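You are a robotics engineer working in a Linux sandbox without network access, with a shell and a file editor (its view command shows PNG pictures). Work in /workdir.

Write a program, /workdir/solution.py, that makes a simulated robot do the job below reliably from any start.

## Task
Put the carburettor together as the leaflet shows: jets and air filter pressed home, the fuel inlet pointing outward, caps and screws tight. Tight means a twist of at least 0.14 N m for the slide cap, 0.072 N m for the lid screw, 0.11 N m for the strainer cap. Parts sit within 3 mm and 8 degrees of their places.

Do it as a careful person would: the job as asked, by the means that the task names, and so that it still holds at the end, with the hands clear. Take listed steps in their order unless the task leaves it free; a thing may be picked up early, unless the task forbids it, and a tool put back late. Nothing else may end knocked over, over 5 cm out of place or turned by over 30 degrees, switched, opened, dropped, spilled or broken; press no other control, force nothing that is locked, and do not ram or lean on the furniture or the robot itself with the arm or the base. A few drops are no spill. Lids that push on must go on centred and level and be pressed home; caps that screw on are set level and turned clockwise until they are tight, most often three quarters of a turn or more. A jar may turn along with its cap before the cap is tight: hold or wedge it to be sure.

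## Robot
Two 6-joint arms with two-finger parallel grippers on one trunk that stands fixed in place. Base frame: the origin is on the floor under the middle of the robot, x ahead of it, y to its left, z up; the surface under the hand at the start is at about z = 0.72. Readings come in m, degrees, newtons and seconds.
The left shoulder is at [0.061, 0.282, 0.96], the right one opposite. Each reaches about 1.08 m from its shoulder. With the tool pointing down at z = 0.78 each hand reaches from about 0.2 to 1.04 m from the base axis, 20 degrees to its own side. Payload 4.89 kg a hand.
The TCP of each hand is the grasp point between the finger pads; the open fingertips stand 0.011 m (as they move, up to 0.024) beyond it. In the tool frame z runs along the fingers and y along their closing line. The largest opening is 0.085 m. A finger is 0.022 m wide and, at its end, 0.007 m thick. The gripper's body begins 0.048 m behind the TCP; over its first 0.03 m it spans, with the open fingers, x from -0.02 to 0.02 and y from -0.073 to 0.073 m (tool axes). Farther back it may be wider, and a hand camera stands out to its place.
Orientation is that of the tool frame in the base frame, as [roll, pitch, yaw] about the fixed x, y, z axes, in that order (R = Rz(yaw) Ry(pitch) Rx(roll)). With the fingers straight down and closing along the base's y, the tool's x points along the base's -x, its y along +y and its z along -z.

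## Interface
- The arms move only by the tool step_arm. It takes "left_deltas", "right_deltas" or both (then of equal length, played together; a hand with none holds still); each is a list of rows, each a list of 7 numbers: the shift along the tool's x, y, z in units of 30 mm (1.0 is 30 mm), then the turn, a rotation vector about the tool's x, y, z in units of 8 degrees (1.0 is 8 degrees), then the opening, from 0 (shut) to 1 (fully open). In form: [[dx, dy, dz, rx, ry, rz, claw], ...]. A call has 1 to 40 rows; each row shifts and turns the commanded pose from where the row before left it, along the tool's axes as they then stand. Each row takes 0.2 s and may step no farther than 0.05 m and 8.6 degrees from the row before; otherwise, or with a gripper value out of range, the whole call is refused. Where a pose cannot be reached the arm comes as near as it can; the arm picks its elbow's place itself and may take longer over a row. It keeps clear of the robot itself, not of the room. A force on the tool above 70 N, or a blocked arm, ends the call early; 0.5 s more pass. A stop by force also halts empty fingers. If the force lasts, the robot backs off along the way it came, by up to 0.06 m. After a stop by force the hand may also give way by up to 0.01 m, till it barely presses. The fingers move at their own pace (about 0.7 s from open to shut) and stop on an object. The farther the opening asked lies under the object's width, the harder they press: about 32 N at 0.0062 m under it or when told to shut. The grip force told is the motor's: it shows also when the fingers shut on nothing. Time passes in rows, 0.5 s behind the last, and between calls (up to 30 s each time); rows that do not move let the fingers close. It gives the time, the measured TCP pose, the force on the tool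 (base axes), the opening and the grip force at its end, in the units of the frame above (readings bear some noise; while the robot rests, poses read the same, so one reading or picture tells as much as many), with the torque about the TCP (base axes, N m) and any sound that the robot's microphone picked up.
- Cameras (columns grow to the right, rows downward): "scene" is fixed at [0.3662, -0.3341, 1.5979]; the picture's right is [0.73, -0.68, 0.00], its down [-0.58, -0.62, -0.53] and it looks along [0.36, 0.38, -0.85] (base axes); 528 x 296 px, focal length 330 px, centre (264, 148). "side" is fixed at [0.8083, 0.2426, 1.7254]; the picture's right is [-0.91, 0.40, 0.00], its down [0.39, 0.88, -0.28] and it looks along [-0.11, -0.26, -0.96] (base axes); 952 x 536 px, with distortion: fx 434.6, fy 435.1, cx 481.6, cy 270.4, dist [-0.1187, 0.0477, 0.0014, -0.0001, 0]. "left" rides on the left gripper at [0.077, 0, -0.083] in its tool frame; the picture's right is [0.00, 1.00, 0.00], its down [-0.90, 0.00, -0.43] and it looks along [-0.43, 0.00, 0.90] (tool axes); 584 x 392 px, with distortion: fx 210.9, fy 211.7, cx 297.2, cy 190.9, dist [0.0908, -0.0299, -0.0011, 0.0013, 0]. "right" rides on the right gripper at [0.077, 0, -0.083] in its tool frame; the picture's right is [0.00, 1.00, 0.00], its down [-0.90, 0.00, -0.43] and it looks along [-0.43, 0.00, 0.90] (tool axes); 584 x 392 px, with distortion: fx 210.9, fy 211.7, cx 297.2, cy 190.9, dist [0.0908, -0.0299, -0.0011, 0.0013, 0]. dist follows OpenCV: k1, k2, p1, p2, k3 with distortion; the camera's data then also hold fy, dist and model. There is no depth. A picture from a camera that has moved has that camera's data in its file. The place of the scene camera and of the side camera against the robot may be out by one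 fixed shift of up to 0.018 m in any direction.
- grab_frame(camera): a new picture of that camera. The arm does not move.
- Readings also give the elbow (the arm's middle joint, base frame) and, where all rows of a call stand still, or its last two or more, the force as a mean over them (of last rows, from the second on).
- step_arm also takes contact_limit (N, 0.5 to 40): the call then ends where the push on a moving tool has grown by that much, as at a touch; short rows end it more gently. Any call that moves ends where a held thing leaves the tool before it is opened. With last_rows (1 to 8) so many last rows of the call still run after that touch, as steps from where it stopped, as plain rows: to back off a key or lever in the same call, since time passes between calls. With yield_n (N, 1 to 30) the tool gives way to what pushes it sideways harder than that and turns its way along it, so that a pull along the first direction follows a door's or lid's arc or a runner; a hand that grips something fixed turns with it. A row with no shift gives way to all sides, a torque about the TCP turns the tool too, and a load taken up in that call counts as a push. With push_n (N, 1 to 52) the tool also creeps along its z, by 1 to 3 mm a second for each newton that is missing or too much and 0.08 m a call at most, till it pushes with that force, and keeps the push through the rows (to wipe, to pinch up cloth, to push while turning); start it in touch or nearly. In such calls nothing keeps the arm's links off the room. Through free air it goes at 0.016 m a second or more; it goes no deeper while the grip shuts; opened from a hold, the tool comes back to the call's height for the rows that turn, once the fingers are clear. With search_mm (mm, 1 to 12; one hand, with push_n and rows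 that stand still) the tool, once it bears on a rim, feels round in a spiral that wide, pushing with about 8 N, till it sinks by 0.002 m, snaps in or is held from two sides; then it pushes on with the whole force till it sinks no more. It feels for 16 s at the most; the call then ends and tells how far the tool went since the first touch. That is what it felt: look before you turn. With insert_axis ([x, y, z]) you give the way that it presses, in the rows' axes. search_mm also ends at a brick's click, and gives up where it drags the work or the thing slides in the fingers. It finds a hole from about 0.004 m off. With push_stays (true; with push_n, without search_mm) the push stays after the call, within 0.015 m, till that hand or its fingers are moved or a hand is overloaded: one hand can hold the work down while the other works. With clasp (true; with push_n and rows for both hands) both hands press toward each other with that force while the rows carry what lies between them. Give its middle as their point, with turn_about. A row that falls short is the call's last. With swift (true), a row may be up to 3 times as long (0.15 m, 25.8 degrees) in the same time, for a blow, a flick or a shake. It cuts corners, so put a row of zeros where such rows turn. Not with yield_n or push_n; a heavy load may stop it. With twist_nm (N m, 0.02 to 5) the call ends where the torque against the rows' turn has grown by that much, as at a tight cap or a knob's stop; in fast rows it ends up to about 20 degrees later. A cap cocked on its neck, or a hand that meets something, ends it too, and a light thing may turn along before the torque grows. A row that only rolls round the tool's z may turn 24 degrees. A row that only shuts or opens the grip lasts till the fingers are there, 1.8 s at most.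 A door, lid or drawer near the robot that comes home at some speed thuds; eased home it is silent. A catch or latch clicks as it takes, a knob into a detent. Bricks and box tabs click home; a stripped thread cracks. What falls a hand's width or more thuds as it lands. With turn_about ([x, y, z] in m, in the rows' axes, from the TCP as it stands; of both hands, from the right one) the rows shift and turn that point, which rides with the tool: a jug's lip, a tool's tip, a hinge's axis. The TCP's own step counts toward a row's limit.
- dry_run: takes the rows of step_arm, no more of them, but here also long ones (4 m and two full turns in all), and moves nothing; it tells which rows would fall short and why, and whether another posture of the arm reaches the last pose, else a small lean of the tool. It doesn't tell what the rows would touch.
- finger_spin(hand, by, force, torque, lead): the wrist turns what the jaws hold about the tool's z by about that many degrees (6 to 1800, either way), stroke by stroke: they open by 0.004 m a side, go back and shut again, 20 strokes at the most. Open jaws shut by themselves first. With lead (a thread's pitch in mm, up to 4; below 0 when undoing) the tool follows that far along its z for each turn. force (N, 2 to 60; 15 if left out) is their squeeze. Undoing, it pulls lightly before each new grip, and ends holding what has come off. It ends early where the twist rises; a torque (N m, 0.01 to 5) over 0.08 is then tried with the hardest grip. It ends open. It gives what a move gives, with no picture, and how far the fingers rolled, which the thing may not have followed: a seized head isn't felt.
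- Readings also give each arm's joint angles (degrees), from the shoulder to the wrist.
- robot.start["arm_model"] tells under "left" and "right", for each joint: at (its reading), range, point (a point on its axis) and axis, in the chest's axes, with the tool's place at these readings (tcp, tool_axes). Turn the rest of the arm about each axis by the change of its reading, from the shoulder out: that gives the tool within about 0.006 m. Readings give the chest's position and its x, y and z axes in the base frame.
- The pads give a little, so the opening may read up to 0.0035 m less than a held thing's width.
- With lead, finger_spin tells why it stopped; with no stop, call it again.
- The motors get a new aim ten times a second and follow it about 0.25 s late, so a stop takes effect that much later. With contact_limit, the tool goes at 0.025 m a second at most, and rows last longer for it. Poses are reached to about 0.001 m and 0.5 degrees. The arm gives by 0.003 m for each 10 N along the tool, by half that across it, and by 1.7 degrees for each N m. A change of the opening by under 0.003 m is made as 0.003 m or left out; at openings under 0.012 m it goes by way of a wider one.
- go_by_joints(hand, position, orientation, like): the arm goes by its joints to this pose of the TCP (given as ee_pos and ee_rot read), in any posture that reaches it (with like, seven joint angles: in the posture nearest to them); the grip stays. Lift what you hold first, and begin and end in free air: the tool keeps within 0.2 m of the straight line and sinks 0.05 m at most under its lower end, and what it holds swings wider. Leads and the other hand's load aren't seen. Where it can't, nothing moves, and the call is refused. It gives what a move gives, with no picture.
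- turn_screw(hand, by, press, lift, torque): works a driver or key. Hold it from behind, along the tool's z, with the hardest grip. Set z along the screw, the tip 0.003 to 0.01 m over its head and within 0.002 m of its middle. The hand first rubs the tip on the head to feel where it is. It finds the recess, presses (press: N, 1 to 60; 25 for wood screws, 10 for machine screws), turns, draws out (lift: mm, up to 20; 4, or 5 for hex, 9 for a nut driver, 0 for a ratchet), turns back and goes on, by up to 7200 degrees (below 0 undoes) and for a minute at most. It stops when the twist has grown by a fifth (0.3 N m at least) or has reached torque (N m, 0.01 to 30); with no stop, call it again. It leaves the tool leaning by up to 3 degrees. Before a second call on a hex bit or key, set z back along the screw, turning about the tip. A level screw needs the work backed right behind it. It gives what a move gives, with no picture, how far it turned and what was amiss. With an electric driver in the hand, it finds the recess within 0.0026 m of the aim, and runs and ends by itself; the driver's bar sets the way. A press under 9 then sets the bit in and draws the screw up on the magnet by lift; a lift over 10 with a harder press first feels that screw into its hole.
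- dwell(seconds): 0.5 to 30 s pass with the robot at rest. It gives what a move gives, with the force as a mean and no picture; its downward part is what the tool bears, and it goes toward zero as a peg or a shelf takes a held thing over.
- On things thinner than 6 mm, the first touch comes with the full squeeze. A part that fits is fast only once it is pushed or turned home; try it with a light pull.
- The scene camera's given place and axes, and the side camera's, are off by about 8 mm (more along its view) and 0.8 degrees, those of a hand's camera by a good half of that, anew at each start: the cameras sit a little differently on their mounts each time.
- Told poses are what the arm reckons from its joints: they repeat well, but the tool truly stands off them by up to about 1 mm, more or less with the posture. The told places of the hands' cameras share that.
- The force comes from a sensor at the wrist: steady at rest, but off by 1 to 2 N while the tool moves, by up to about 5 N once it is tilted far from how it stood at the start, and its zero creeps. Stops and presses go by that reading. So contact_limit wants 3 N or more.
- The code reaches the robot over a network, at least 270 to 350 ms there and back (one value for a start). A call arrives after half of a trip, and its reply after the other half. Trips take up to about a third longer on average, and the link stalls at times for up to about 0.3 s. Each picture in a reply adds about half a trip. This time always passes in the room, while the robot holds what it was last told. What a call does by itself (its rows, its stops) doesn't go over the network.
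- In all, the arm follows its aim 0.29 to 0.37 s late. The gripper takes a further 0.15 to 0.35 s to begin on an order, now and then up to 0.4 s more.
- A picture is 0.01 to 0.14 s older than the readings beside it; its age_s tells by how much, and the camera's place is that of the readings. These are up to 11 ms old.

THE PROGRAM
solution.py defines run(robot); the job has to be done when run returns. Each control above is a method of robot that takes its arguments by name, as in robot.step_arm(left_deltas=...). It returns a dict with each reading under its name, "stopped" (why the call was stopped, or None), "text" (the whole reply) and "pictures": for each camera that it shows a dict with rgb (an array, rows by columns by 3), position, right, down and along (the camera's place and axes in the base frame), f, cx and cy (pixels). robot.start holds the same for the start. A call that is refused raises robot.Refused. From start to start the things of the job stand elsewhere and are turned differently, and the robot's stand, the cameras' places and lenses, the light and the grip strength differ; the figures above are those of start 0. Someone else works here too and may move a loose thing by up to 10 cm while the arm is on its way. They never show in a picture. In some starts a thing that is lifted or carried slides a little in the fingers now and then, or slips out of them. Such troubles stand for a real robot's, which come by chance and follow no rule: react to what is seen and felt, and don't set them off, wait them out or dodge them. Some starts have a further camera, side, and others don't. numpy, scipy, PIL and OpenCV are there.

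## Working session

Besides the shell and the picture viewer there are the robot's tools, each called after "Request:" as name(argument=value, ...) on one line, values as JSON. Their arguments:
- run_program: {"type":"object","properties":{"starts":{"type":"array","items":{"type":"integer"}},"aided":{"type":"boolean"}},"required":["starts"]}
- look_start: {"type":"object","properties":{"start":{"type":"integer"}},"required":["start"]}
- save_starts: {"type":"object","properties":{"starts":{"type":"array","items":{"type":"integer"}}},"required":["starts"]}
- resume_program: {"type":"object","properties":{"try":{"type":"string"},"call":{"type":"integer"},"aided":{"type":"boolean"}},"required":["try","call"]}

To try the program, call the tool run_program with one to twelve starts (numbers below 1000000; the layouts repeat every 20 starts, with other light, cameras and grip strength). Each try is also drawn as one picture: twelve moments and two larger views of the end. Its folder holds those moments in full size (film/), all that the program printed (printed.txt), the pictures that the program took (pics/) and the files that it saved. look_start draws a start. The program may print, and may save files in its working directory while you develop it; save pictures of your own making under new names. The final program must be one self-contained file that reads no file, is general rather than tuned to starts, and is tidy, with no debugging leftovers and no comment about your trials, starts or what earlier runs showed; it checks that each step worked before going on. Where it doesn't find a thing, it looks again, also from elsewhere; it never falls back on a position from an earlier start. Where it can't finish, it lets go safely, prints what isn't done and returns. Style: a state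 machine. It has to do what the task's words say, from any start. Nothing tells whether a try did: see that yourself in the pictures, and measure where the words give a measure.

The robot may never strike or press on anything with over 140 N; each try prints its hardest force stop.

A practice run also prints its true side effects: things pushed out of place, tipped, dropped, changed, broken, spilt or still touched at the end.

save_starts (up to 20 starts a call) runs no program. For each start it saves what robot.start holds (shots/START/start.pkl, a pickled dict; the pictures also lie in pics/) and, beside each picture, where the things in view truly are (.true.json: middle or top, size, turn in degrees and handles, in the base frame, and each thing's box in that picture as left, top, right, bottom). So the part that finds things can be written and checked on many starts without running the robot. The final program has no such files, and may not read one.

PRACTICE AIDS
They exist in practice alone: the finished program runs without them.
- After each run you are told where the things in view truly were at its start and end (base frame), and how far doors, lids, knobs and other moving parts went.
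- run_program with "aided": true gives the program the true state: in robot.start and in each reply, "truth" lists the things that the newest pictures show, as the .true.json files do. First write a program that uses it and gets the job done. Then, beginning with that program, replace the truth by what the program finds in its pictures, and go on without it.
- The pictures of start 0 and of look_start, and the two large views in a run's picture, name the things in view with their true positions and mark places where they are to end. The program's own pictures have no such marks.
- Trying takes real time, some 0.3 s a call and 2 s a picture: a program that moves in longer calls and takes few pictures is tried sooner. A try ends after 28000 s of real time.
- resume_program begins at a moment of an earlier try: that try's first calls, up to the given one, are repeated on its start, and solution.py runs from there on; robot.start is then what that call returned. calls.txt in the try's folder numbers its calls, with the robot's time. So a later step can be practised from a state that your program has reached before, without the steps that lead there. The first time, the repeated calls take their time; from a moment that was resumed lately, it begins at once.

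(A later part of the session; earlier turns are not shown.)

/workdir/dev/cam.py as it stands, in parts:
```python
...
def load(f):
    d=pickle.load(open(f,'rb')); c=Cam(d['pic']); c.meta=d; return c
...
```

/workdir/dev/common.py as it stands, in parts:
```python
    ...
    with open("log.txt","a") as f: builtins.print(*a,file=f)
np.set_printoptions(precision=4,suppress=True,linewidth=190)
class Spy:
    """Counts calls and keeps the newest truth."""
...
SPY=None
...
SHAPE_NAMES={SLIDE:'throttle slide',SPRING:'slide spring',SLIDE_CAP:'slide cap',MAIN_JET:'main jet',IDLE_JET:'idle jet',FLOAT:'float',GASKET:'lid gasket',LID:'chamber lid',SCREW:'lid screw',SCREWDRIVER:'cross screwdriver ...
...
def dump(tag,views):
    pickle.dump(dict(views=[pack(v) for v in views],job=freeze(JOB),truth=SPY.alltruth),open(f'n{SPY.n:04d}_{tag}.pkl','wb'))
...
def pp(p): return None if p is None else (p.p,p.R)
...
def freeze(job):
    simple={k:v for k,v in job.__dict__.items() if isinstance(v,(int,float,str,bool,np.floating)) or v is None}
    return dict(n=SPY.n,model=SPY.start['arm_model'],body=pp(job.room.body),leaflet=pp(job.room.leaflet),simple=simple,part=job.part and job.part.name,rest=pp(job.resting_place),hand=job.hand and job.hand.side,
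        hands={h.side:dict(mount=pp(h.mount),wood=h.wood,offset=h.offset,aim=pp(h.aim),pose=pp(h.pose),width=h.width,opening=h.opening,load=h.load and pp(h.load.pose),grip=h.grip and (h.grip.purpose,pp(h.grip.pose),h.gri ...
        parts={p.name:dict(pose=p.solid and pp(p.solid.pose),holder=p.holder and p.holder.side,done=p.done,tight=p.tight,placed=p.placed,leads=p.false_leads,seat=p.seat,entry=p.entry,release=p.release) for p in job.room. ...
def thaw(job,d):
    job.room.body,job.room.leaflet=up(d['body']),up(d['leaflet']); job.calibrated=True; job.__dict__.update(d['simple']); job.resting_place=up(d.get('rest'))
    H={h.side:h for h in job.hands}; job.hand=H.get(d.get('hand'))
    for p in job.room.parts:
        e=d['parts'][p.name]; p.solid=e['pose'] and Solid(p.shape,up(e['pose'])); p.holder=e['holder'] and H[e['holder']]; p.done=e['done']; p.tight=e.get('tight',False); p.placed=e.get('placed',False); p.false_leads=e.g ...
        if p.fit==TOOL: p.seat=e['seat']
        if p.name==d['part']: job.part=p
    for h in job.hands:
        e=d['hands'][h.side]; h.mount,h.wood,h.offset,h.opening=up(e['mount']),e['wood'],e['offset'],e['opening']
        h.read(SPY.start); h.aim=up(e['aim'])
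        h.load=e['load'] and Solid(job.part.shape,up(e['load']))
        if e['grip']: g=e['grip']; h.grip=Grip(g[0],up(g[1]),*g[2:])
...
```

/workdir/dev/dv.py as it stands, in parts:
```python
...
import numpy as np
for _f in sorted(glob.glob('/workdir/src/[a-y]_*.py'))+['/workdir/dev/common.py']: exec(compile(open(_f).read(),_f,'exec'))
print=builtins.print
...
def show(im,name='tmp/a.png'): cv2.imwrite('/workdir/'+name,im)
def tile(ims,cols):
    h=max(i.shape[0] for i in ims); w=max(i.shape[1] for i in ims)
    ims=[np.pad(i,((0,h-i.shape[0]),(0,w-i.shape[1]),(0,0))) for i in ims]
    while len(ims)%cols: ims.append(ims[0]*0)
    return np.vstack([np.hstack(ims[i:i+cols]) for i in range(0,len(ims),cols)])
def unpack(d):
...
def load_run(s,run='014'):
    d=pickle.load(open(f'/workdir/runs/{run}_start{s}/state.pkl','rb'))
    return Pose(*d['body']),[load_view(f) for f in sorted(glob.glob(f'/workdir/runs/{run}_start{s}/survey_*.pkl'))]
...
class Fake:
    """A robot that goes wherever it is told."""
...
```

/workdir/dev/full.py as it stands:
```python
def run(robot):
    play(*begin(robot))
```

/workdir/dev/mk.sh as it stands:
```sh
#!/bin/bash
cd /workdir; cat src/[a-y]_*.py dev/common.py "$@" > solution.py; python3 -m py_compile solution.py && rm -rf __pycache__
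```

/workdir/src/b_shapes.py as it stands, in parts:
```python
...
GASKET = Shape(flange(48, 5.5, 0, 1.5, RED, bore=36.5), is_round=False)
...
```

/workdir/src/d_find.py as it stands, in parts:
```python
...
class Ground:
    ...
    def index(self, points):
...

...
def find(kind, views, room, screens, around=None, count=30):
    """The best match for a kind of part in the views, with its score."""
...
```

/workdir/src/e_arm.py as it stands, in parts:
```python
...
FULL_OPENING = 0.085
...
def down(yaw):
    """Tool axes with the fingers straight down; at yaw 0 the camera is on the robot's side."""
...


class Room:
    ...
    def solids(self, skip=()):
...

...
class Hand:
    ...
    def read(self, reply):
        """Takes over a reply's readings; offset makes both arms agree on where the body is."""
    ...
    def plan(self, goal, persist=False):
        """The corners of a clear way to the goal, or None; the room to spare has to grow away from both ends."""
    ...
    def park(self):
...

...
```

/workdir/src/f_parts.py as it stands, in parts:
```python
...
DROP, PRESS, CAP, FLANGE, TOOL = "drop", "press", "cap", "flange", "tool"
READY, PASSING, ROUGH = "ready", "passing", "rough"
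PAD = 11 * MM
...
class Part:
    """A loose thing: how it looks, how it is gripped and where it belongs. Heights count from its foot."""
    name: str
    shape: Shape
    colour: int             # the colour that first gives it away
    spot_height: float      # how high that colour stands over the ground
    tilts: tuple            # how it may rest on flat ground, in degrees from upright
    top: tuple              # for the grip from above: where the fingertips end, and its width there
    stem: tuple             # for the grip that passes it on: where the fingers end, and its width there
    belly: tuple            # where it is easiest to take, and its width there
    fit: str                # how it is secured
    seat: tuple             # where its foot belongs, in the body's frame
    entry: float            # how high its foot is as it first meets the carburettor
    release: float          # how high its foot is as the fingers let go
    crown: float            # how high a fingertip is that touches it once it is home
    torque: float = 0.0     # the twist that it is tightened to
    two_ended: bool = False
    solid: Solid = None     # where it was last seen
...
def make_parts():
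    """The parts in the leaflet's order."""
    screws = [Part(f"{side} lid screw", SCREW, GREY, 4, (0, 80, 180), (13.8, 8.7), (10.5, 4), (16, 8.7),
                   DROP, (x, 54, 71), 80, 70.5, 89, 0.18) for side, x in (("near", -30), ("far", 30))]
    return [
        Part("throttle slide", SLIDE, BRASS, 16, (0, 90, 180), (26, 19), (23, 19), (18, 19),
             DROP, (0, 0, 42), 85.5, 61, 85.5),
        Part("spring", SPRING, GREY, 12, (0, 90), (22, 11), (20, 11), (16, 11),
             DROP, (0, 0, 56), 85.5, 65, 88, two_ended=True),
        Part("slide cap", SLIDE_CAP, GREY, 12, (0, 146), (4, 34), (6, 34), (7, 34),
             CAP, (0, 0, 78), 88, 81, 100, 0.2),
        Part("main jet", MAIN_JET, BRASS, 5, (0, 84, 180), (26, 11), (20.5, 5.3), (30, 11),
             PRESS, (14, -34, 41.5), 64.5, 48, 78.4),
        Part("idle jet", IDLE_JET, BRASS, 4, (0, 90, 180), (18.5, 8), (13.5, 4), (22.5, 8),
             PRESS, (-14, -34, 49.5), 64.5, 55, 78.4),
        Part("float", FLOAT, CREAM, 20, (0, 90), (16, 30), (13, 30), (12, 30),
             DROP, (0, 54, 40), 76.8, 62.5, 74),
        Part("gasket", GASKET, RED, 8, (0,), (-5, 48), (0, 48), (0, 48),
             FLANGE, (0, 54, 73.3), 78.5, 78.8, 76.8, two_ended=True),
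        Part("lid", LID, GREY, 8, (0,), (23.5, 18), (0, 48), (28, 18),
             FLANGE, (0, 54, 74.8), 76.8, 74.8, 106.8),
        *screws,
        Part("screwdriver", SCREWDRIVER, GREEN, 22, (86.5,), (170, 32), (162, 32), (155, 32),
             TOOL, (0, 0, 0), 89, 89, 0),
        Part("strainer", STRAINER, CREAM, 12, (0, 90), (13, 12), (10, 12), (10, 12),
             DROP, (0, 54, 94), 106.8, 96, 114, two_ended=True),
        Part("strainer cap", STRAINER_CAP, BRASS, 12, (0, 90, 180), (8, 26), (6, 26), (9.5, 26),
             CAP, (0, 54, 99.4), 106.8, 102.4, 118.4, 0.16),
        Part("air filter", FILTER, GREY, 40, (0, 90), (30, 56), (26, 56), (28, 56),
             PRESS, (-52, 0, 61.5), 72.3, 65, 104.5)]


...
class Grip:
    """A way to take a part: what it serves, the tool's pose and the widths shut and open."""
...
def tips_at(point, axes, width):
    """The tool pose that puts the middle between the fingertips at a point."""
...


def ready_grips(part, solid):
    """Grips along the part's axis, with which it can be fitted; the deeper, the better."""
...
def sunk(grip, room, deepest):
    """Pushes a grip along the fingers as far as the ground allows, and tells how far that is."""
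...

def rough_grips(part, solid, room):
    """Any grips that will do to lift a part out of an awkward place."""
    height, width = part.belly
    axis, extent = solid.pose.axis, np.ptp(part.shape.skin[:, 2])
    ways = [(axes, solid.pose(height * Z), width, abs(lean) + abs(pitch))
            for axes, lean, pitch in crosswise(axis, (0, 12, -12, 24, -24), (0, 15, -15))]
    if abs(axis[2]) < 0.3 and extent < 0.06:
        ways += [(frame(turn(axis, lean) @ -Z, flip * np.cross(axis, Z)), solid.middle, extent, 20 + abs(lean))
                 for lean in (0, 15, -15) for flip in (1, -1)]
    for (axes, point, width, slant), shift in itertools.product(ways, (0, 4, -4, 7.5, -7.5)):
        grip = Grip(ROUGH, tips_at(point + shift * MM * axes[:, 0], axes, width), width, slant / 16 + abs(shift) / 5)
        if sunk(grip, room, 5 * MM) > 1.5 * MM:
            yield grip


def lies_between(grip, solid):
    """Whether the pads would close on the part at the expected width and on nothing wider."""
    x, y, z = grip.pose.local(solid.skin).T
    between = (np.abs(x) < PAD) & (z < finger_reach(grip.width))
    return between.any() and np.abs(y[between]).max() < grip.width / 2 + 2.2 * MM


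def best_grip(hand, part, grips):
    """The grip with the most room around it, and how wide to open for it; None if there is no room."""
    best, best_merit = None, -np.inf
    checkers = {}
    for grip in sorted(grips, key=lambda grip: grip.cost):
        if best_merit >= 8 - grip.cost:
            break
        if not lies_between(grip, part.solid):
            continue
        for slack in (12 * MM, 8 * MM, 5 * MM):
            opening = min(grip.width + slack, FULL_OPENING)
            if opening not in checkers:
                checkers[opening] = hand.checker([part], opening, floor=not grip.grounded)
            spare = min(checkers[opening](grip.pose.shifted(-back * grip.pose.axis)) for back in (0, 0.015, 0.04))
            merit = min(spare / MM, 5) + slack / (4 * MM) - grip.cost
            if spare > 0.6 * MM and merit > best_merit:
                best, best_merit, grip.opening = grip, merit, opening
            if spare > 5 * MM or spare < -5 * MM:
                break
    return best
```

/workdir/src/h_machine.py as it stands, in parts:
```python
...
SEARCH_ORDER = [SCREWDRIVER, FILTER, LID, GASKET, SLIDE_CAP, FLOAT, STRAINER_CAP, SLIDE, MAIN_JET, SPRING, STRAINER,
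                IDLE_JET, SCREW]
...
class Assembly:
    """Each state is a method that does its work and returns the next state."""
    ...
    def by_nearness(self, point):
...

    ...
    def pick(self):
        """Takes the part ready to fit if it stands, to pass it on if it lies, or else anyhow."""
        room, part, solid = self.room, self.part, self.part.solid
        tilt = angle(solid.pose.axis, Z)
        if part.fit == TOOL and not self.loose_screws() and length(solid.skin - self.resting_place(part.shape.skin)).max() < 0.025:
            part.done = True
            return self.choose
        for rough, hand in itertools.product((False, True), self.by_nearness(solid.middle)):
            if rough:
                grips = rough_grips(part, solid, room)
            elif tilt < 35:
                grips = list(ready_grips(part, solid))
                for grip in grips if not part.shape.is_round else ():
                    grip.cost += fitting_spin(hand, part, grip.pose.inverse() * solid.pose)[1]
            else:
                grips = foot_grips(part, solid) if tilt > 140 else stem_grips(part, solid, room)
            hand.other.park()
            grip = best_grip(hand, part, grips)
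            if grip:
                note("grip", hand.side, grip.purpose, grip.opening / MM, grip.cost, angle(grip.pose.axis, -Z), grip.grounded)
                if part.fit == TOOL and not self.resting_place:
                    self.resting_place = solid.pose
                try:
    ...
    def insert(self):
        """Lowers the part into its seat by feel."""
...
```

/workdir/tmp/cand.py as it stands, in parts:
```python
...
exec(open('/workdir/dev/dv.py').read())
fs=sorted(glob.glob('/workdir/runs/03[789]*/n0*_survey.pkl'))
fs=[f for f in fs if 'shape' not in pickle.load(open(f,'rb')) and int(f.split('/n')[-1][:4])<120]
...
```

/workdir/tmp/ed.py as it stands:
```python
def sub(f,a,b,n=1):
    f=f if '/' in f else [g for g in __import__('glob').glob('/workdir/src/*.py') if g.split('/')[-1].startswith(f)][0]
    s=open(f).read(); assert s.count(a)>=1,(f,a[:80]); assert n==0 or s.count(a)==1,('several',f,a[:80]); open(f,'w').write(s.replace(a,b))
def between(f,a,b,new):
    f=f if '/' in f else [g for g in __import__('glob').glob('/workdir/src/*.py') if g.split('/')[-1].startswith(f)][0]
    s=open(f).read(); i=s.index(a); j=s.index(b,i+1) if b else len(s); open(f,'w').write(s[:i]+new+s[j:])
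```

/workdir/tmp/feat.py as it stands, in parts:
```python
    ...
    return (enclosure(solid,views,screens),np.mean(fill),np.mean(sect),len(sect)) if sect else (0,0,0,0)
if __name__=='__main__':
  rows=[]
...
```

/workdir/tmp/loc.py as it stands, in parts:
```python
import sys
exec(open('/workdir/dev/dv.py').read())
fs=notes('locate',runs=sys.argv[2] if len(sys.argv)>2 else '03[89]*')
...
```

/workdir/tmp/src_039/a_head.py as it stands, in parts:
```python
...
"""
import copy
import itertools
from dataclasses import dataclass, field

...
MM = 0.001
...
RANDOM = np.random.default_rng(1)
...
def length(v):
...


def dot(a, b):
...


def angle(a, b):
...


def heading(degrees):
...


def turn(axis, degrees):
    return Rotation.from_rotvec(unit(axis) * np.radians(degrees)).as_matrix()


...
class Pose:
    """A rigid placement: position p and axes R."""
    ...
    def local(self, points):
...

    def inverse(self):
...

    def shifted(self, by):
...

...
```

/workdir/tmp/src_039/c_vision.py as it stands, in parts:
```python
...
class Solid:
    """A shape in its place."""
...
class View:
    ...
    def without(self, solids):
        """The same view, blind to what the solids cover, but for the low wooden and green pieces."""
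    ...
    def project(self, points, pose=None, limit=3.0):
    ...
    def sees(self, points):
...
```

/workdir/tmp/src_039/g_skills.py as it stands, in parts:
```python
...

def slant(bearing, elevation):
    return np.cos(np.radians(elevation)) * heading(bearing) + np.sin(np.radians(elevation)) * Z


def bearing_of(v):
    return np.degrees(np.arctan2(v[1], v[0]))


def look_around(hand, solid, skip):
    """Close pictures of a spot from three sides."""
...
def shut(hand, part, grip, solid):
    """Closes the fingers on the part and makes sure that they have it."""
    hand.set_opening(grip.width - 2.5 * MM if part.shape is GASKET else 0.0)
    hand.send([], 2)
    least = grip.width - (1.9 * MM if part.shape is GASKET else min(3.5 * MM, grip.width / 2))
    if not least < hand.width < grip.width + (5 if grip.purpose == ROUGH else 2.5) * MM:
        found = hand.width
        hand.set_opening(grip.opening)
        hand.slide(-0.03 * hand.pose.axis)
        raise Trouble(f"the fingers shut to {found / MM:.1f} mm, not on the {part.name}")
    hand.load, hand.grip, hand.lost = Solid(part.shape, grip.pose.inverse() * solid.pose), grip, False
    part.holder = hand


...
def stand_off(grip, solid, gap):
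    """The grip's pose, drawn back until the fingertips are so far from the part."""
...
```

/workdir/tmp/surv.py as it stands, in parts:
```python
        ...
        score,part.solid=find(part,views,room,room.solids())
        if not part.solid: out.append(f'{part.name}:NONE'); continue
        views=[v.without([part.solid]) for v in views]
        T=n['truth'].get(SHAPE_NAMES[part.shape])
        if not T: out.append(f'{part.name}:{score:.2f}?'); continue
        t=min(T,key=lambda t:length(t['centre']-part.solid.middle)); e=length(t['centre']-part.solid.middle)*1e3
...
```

```bash
cd /workdir && python3 - <<'E'
import sys; sys.path.insert(0,'tmp')
from ed import *
between('f','def best_grip(',None,'''def best_grip(hand, part, grips):
    """The grip with the most room around it, and how wide to open for it; None if there is no room.

    After setbacks the choice is left more and more to chance, so that a grip that failed is not repeated.
    """
    @functools.cache
    def checker(width, grounded):
        return hand.checker([part], width, floor=not grounded)

    best, best_merit = None, -np.inf
    for cost, grip in sorted(((grip.cost + RANDOM.uniform(0, 0.7 * part.setbacks), grip) for grip in grips),
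                             key=lambda option: option[0]):
        if best_merit >= 8 - cost:
            break
        if not lies_between(grip, part.solid):
            continue
        crowding = 3 * max(0.5 - checker(grip.width, grip.grounded)(grip.pose) / MM, 0)
        for slack in (12 * MM, 8 * MM, 5 * MM):
            opening = min(grip.width + slack, FULL_OPENING)
            spare = min(checker(opening, grip.grounded)(grip.pose.shifted(-back * grip.pose.axis)) for back in (0, 0.015, 0.04))
            merit = min(spare / MM, 5) + slack / (4 * MM) - cost - crowding
            if spare > 0.6 * MM and merit > best_merit:
                best, best_merit, grip.opening = grip, merit, opening
            if spare > 5 * MM or spare < -5 * MM:
                break
    return best
''')
sub('a',"import copy\n","import copy\nimport functools\n")
sub('h','''        for rough, hand in itertools.product((False, True), self.by_nearness(solid.middle)):''','''        ways = (True, False) if part.setbacks % 4 == 3 and part.shape.is_round and part.fit != TOOL else (False, True)
        for rough, hand in itertools.product(ways, self.by_nearness(solid.middle)):''')
sub('/workdir/dev/common.py',"leads=p.false_leads,","leads=p.false_leads,setbacks=p.setbacks,")
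sub('/workdir/dev/common.py',"p.false_leads=e.get('leads',[])","p.false_leads=e.get('leads',[]); p.setbacks=e.get('setbacks',0)")
E
cat > tmp/picks.py <<'E'
# which grip would be chosen for every part, from a survey dump
import sys
exec(open('/workdir/dev/dv.py').read())
fs=[f for f in sorted(glob.glob('/workdir/runs/'+sys.argv[2]+'/n0*_survey.pkl')) if 'shape' not in pickle.load(open(f,'rb')) and int(f.split('/n')[-1][:4])<120]
for f in fs[int(sys.argv[1])::2]:
    n=pickle.load(open(f,'rb')); d=n['job']; r=Fake(d); SPY=Spy(r); job=Assembly(r); thaw(job,d); room=job.room
    views=[unpack(v) for v in n['views']]; t0=time.time()
    loose=[p for p in room.parts if not p.done]
    views=[v.without(room.solids(loose)) for v in views]
    for p in loose: p.solid=None
    out=[]
    for part in sorted(loose,key=lambda part:SEARCH_ORDER.index(part.shape)):
        score,part.solid=find(part,views,room,room.solids())
        if not part.solid: out.append(f'{part.name}:NONE'); continue
        views=[v.without([part.solid]) for v in views]
        T=n['truth'].get(SHAPE_NAMES[part.shape])
        if not T: out.append(f'{part.name}:{score:.2f}?'); continue
        t=min(T,key=lambda t:length(t['centre']-part.solid.middle)); e=length(t['centre']-part.solid.middle)*1e3
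        tilt=angle(part.solid.pose.axis,Z); tt=t['tilt'] if not part.two_ended else min(t['tilt'],180-t['tilt'])
        if e>5 or score<0.75 or (abs(tilt-tt)>12 and part.fit!=TOOL): out.append(f"{part.name}:{score:.2f} BAD({e:.0f}mm at {(room.body.local(part.solid.middle)*1e3).round()} true {(room.body.local(t['centre'])*1e3).round()} tilt {tilt:.0f}/{t['tilt']})")
    t1=time.time()-t0
    for h in job.hands: h.park()
    def pick_up(hand,part,grip):
        ok=hand.plan(stand_off(grip,part.solid,0.012),True)
        if grip.purpose==ROUGH or grip.cost>2 or not ok or grip.opening-grip.width<11*MM: out.append(f'[{part.name}: {hand.side} {grip.purpose} cost {grip.cost:.1f} slack {(grip.opening-grip.width)*1e3:.0f} tilt {angle(part.solid.pose.axis,Z):.0f}{"" if ok else " NO WAY"}]')
    def note(*a,**k): pass
    for part in room.parts:
        job.part=part
        if part.solid:
            try: job.pick()
            except Trouble as e: out.append(f'[{e}]')
        if part.fit!=TOOL: part.solid=None
    print(f[18:-17],f'{t1:.0f}s {time.time()-t0-t1:.0f}s',' '.join(out),flush=True)
E
export OMP_NUM_THREADS=1 OPENBLAS_NUM_THREADS=1; python3 tmp/picks.py 0 '039*' > tmp/o0 2>&1 & python3 tmp/picks.py 1 '039*' > tmp/o1 2>&1; wait; cat tmp/o0 tmp/o1 | sort
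```

```text
start30 58s 5s far lid screw:0.74 BAD(1mm at [-74. 202.   3.] true [-75. 202.   2.] tilt 80/80) [spring: right rough cost 0.0 slack 12 tilt 60] [near lid screw: left passing cost 2.1 slack 12 tilt 80] [far lid screw: left rough cost 0.0 slack 12 tilt 80]
start32 48s 5s [main jet: right passing cost 0.3 slack 8 tilt 84] [there is no room to take the far lid screw]
start33 39s 6s far lid screw:0.73 BAD(1mm at [ 16. 296.   3.] true [ 16. 295.   3.] tilt 80/80) [lid: left rough cost 0.9 slack 12 tilt 0]
start34 29s 3s [slide cap: right rough cost 0.8 slack 12 tilt 28] [idle jet: right rough cost 1.2 slack 12 tilt 86]
start37 38s 5s far lid screw:0.73 BAD(1mm at [-94. 198.   2.] true [-95. 198.   3.] tilt 80/80) [main jet: right rough cost 0.9 slack 12 tilt 84] [idle jet: left rough cost 1.2 slack 12 tilt 90] [far lid screw: left rough cost 0.0 slack 12 tilt 80] [there is no room to take the strainer cap]
start38 32s 3s [main jet: right rough cost 0.8 slack 12 tilt 84]
start39 43s 4s [spring: right rough cost 0.8 slack 12 tilt 85] [idle jet: right rough cost 1.2 slack 12 tilt 90] [near lid screw: left passing cost 2.4 slack 12 tilt 80] [far lid screw: left passing cost 2.1 slack 12 tilt 80]
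start41 31s 5s [near lid screw: left rough cost 1.2 slack 12 tilt 80] [far lid screw: left rough cost 3.7 slack 12 tilt 80]
start42 38s 4s [far lid screw: left passing cost 2.1 slack 8 tilt 80] [strainer cap: left rough cost 1.7 slack 12 tilt 180]
start43 39s 5s [there is no room to take the idle jet] [far lid screw: left rough cost 2.2 slack 12 tilt 131]
start44 49s 6s far lid screw:0.71 BAD(2mm at [-106.  180.    3.] true [-105.  179.    2.] tilt 80/80) [slide cap: right rough cost 0.8 slack 12 tilt 24] [near lid screw: left rough cost 0.0 slack 12 tilt 80] [strainer cap: left rough cost 1.7 slack 12 tilt 0]
start48 38s 5s [main jet: right passing cost 1.8 slack 5 tilt 84] [lid: left rough cost 0.9 slack 12 tilt 21] [near lid screw: left rough cost 0.0 slack 12 tilt 80] [far lid screw: right rough cost 1.2 slack 12 tilt 80]
```

```bash
cd /workdir && cat > tmp/top.py <<'E'
exec(open('/workdir/dev/dv.py').read())
def ortho(views,body,c,half=0.06,size=330,z=0.0):
    t=(np.arange(size)-size/2)*2*half/size
    P=body(np.stack(np.broadcast_arrays(c[0]-t[:,None],c[1]-t[None,:],z),-1))
    v=min([v for v in views if v.sees(body(np.array([c[0],c[1],z]))[None])[0]],key=lambda v:length(v.pose.p-body(np.array([c[0],c[1],z]))))
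    return cv2.remap(v.rgb,v.project(P).astype(np.float32),None,cv2.INTER_CUBIC)[:,:,::-1].copy()
if __name__=='__main__':
  ims=[]
  for a in sys.argv[1:]:
    s,name,k=a.split(':')
    f=[f for f in sorted(glob.glob(f'/workdir/runs/*_start{s}/n0*_survey.pkl')) if 'shape' not in pickle.load(open(f,'rb'))][0]
    n=pickle.load(open(f,'rb')); body=Pose(*n['job']['body']); views=[unpack(v) for v in n['views']]
    t=n['truth'][name][int(k)]; c=body.local(t['centre']); print(s,name,(c*1e3).round(),t['tilt'],t['yaw'],'leaflet',(body.local(n['job']['leaflet'][0])*1e3).round())
    im=ortho(views,body,c,z=c[2]); cv2.putText(im,a,(4,14),0,0.5,(0,255,255)); ims.append(im)
  show(tile(ims,4))
E
python3 tmp/top.py "32:lid screw:0" "32:lid screw:1" "37:strainer cap:0" "43:idle jet:0" "41:lid screw:0" "41:lid screw:1" "42:strainer cap:0" "44:strainer cap:0" "33:chamber lid:0" "48:chamber lid:0" "48:lid screw:0" "37:idle jet:0"
```

```text
32 lid screw [-54. 310.   4.] 80 76.0 leaflet [150.  13. -12.]
32 lid screw [133. 285.  -8.] 80 -9.0 leaflet [150.  13. -12.]
37 strainer cap [-29. 433.  -2.] 180 -165.0 leaflet [150.   5. -12.]
43 idle jet [142. -71.  -8.] 90 -157.0 leaflet [159.  65. -12.]
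41 lid screw [ 13. 407. -10.] 80 128.0 leaflet [184.  95. -12.]
41 lid screw [-98.  58.   2.] 80 -144.0 leaflet [184.  95. -12.]
42 strainer cap [ 20. 432.  -2.] 180 -104.0 leaflet [153.   5. -12.]
44 strainer cap [-42. 384.   8.] 0 -58.0 leaflet [160.  35. -12.]
33 chamber lid [-15. 380.  16.] 0 -140.0 leaflet [187. -23. -12.]
48 chamber lid [ 30. 401.  13.] 22 102.0 leaflet [164.  45. -12.]
48 lid screw [-105.   -3.    3.] 80 -160.0 leaflet [164.  45. -12.]
37 idle jet [-23. 118.   4.] 90 -73.0 leaflet [150.   5. -12.]
```

View /workdir/tmp/a.png

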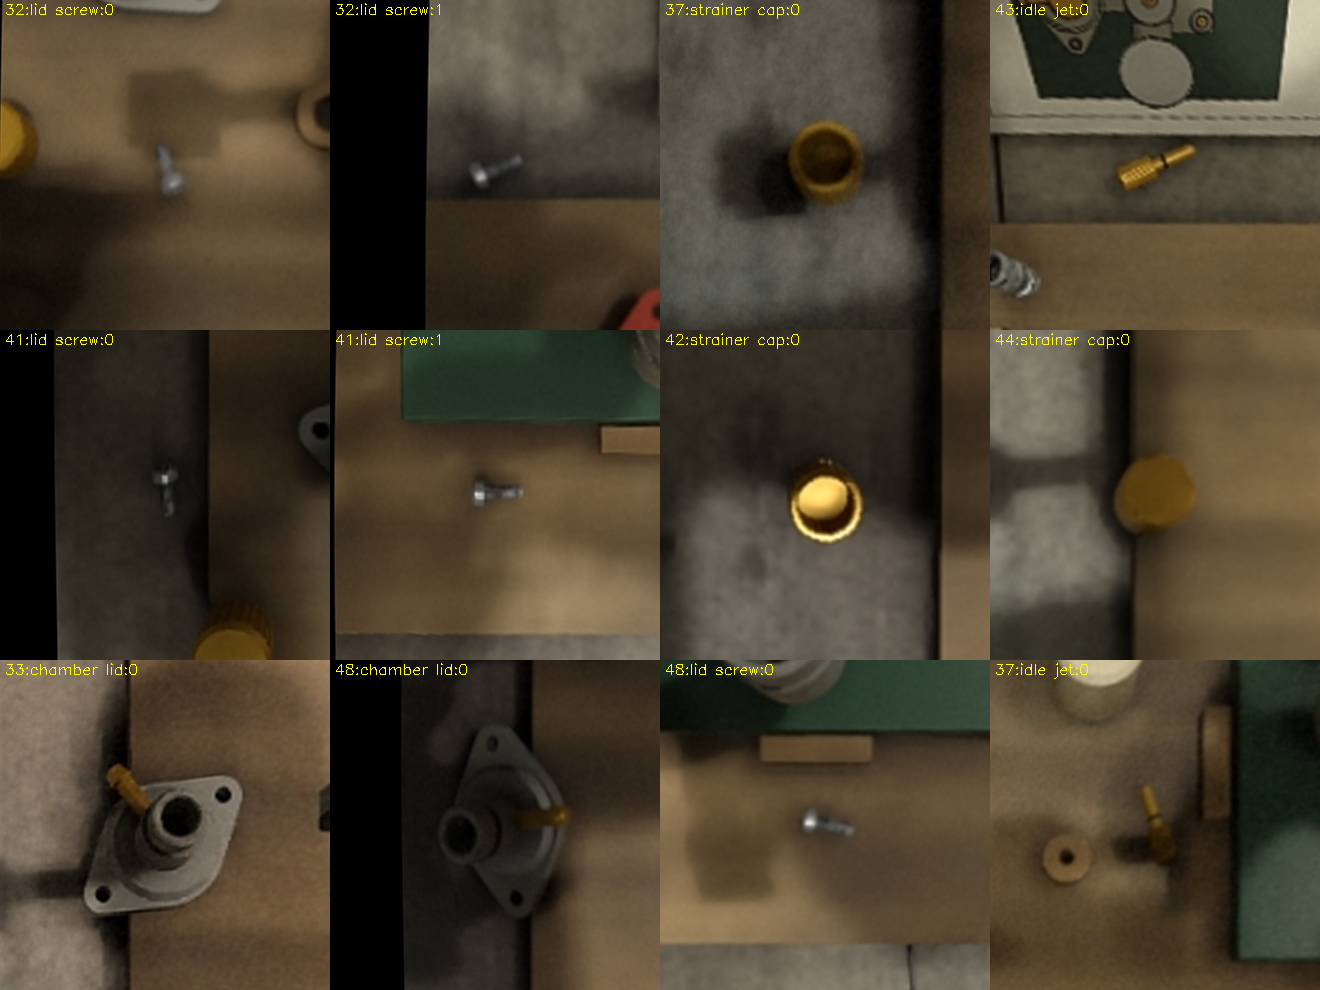

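```bash
cd /workdir && python3 - <<'E'
import sys; sys.path.insert(0,'tmp')
from ed import *
between('f','def rough_grips(','def lies_between','''def rough_grips(part, solid, room):
    """Any grips that will do to lift a part out of an awkward place: roughly across it, or from end to end."""
    axis, skin = solid.pose.axis, solid.skin
    for yaw, lean, pitch in itertools.product(range(0, 360, 12), (0, 12, -12, 24, -24), (0, 15, -15, 30, -30)):
        axes = down(bearing_of(axis) + yaw) @ turn(X, lean) @ turn(Y, pitch)
        skew = np.degrees(np.arcsin(min(abs(dot(axes[:, 1], axis)), 1)))
        if skew > 28 and (skew < 64 or part.shape.reach > 0.03):
            continue
        point = solid.pose(part.belly * Z) if skew < 45 else solid.middle
        x, y, z = ((skin - point) @ axes).T
        for shift in np.array([0, 4, -4, 7.5, -7.5]) * MM:
            span = y[(np.abs(x - shift) < PAD) & (z < 5 * MM)]
            if len(span) and np.ptp(span) < 0.07:
                grip = Grip(ROUGH, tips_at(point + axes @ (shift, (span.min() + span.max()) / 2, 0), axes, np.ptp(span)),
                            np.ptp(span), (abs(lean) + abs(pitch)) / 16 + min(skew, 102 - skew) / 10 + abs(shift) / (5 * MM))
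                if sunk(grip, room, 5 * MM) > 1.5 * MM:
                    yield grip


''')
s=open('src/f_parts.py').read()
import re
s=s.replace("belly: tuple            # where it is easiest to take, and its width there","belly: float            # where it is easiest to take")
for a,b in (("(10.5, 4), (16, 8.7),","(10.5, 4), 16,"),("(23, 19), (18, 19),","(23, 19), 18,"),("(20, 11), (16, 11),","(20, 11), 16,"),("(6, 34), (7, 34),","(6, 34), 7,"),("(20.5, 5.3), (30, 11),","(20.5, 5.3), 30,"),("(13.5, 4), (22.5, 8),","(13.5, 4), 22.5,"),("(13, 30), (12, 30),","(13, 30), 12,"),("(0, 48), (0, 48),","(0, 48), 2,"),("(0, 48), (28, 18),","(0, 48), 28,"),("(162, 32), (155, 32),","(162, 32), 155,"),("(10, 12), (10, 12),","(10, 12), 10,"),("(6, 26), (9.5, 26),","(6, 26), 9.5,"),("(26, 56), (28, 56),","(26, 56), 28,")):
    assert s.count(a)==1,a; s=s.replace(a,b)
open('src/f_parts.py','w').write(s)
sub('g','''def slant(bearing, elevation):
    return np.cos(np.radians(elevation)) * heading(bearing) + np.sin(np.radians(elevation)) * Z


def bearing_of(v):
    return np.degrees(np.arctan2(v[1], v[0]))


''','')
sub('a','''def turn(axis, degrees):''','''def slant(bearing, elevation):
    return np.cos(np.radians(elevation)) * heading(bearing) + np.sin(np.radians(elevation)) * Z


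def bearing_of(v):
    return np.degrees(np.arctan2(v[1], v[0]))


def turn(axis, degrees):''')
sub('g','''    least = grip.width - (1.9 * MM if part.shape is GASKET else min(3.5 * MM, grip.width / 2))
    if not least < hand.width < grip.width + (5 if grip.purpose == ROUGH else 2.5) * MM:''','''    hand.lost, too_wide = False, hand.width - grip.width
    if hand.is_empty or not (too_wide < 5 * MM if grip.purpose == ROUGH else -3.5 * MM < too_wide < 2.5 * MM):''')
sub('g','''    hand.load, hand.grip, hand.lost = Solid(part.shape, grip.pose.inverse() * solid.pose), grip, False
    part.holder = hand''','''    hand.load, hand.grip, part.holder = Solid(part.shape, grip.pose.inverse() * solid.pose), grip, hand''')
E
grep -n "belly" src/*.py | head; export OMP_NUM_THREADS=1 OPENBLAS_NUM_THREADS=1
python3 - <<'E'
s=open('/workdir/tmp/picks.py').read()
s=s.replace("    for part in sorted(loose,key=lambda part:SEARCH_ORDER.index(part.shape)):\n","    cf='/workdir/tmp/found_'+f.split('/')[-2]+'.pkl'; import os\n    C=pickle.load(open(cf,'rb')) if os.path.exists(cf) and len(sys.argv)<4 else None\n    for part in loose if C else (): part.solid=C[part.name] and Solid(part.shape,Pose(*C[part.name]))\n    for part in () if C else sorted(loose,key=lambda part:SEARCH_ORDER.index(part.shape)):\n")
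s=s.replace("    t1=time.time()-t0\n","    t1=time.time()-t0; pickle.dump({p.name:p.solid and pp(p.solid.pose) for p in loose},open(cf,'wb'))\n")
s=s.replace("slack {(grip","w {grip.width*1e3:.0f} slack {(grip")
open('/workdir/tmp/picks.py','w').write(s)
E
python3 tmp/picks.py 0 '039*' > tmp/o0 2>&1 & python3 tmp/picks.py 1 '039*' > tmp/o1 2>&1; wait; cat tmp/o0 tmp/o1 | sort
```

```text
src/f_parts.py:23:    belly: float            # where it is easiest to take
src/f_parts.py:40:        for name in ("spot_height", "top", "stem", "belly", "seat", "entry", "release", "crown"):
src/f_parts.py:168:        point = solid.pose(part.belly * Z) if skew < 45 else solid.middle
start30 64s 8s far lid screw:0.74 BAD(1mm at [-74. 202.   3.] true [-75. 202.   2.] tilt 80/80) [spring: right rough cost 0.0 w 11 slack 12 tilt 60] [near lid screw: left passing cost 2.1 w 4 slack 12 tilt 80] [far lid screw: left rough cost 0.0 w 9 slack 12 tilt 80]
start32 52s 6s [main jet: right passing cost 0.3 w 5 slack 8 tilt 84] [far lid screw: left rough cost 4.6 w 19 slack 12 tilt 71]
start33 45s 8s far lid screw:0.73 BAD(1mm at [ 16. 296.   3.] true [ 16. 295.   3.] tilt 80/80) [lid: left rough cost 0.9 w 22 slack 12 tilt 0]
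start34 35s 5s [slide cap: right rough cost 0.8 w 34 slack 12 tilt 28] [idle jet: right rough cost 1.9 w 30 slack 12 tilt 86]
start37 42s 9s far lid screw:0.74 BAD(1mm at [-94. 198.   2.] true [-95. 198.   3.] tilt 80/80) [main jet: right rough cost 0.9 w 11 slack 12 tilt 84] [idle jet: left rough cost 1.8 w 29 slack 12 tilt 90] [far lid screw: left rough cost 0.0 w 9 slack 12 tilt 80] [strainer cap: left rough cost 1.7 w 26 slack 12 tilt 180]
start38 35s 5s [main jet: right rough cost 0.9 w 11 slack 12 tilt 84] [far lid screw: left passing cost 2.1 w 4 slack 12 tilt 80]
start39 41s 5s [spring: right rough cost 0.9 w 11 slack 12 tilt 85] [idle jet: right rough cost 1.8 w 29 slack 12 tilt 90] [near lid screw: left passing cost 2.4 w 4 slack 12 tilt 80] [far lid screw: left passing cost 2.2 w 4 slack 12 tilt 80]
start41 35s 7s [near lid screw: left rough cost 2.4 w 19 slack 12 tilt 80] [far lid screw: left rough cost 4.8 w 19 slack 12 tilt 80]
start42 38s 8s [near lid screw: left passing cost 2.0 w 4 slack 12 tilt 80] [far lid screw: left passing cost 2.1 w 4 slack 8 tilt 80] [strainer cap: left rough cost 1.7 w 26 slack 12 tilt 180]
start43 39s 5s [idle jet: right rough cost 4.5 w 29 slack 12 tilt 90] [far lid screw: left rough cost 2.4 w 9 slack 12 tilt 131]
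start44 45s 11s far lid screw:0.72 BAD(2mm at [-106.  180.    3.] true [-105.  179.    2.] tilt 80/80) [slide cap: right rough cost 0.8 w 34 slack 12 tilt 24] [near lid screw: left rough cost 0.0 w 9 slack 12 tilt 80] [strainer cap: left rough cost 1.7 w 26 slack 12 tilt 0]
start48 39s 9s [main jet: right passing cost 1.7 w 5 slack 5 tilt 84] [lid: left rough cost 0.9 w 22 slack 12 tilt 21] [near lid screw: left rough cost 0.0 w 9 slack 12 tilt 80] [far lid screw: right rough cost 2.4 w 19 slack 12 tilt 80]
```

```bash
cd /workdir && python3 - <<'E'
import sys; sys.path.insert(0,'tmp')
from ed import *
sub('/workdir/dev/common.py',"np.set_printoptions(","cv2.setNumThreads(1)\nnp.set_printoptions(")
sub('h','''                grips = list(ready_grips(part, solid))
''','''                grips = list(ready_grips(part, solid))
                for grip in grips if part.shape is GASKET else ():
                    sunk(grip, room, 0.0)
''')
E
rm -rf runs/00[0-9]* runs/01[0-35-9]* runs/02* 2>/dev/null; du -sh runs; export OMP_NUM_THREADS=1; python3 tmp/picks.py 0 '039_start3[03]'; dev/mk.sh dev/full.py
```

```text
1.6G	runs
start30 0s 7s [spring: right rough cost 0.0 w 11 slack 12 tilt 60] [near lid screw: left passing cost 2.1 w 4 slack 12 tilt 80] [far lid screw: left rough cost 0.0 w 9 slack 12 tilt 80]
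```

```bash
cd /workdir && python3 - <<'E'
import sys; sys.path.insert(0,'tmp')
from ed import *
sub('h',"                    sunk(grip, room, 0.0)\n","                    grip.cost -= 2 * sunk(grip, room, 0.0) / MM\n")
E
sed -i 's/if grip.purpose==ROUGH or/if part.shape is GASKET and grip.grounded or grip.purpose==ROUGH or/' tmp/picks.py; python3 tmp/picks.py 0 '039_start3[0238]'; dev/mk.sh dev/full.py
```

```text
start30 0s 7s [spring: right rough cost 0.0 w 11 slack 12 tilt 60] [near lid screw: left passing cost 2.1 w 4 slack 12 tilt 80] [far lid screw: left rough cost 0.0 w 9 slack 12 tilt 80]
start33 0s 9s [lid: left rough cost 0.9 w 22 slack 12 tilt 0]
```

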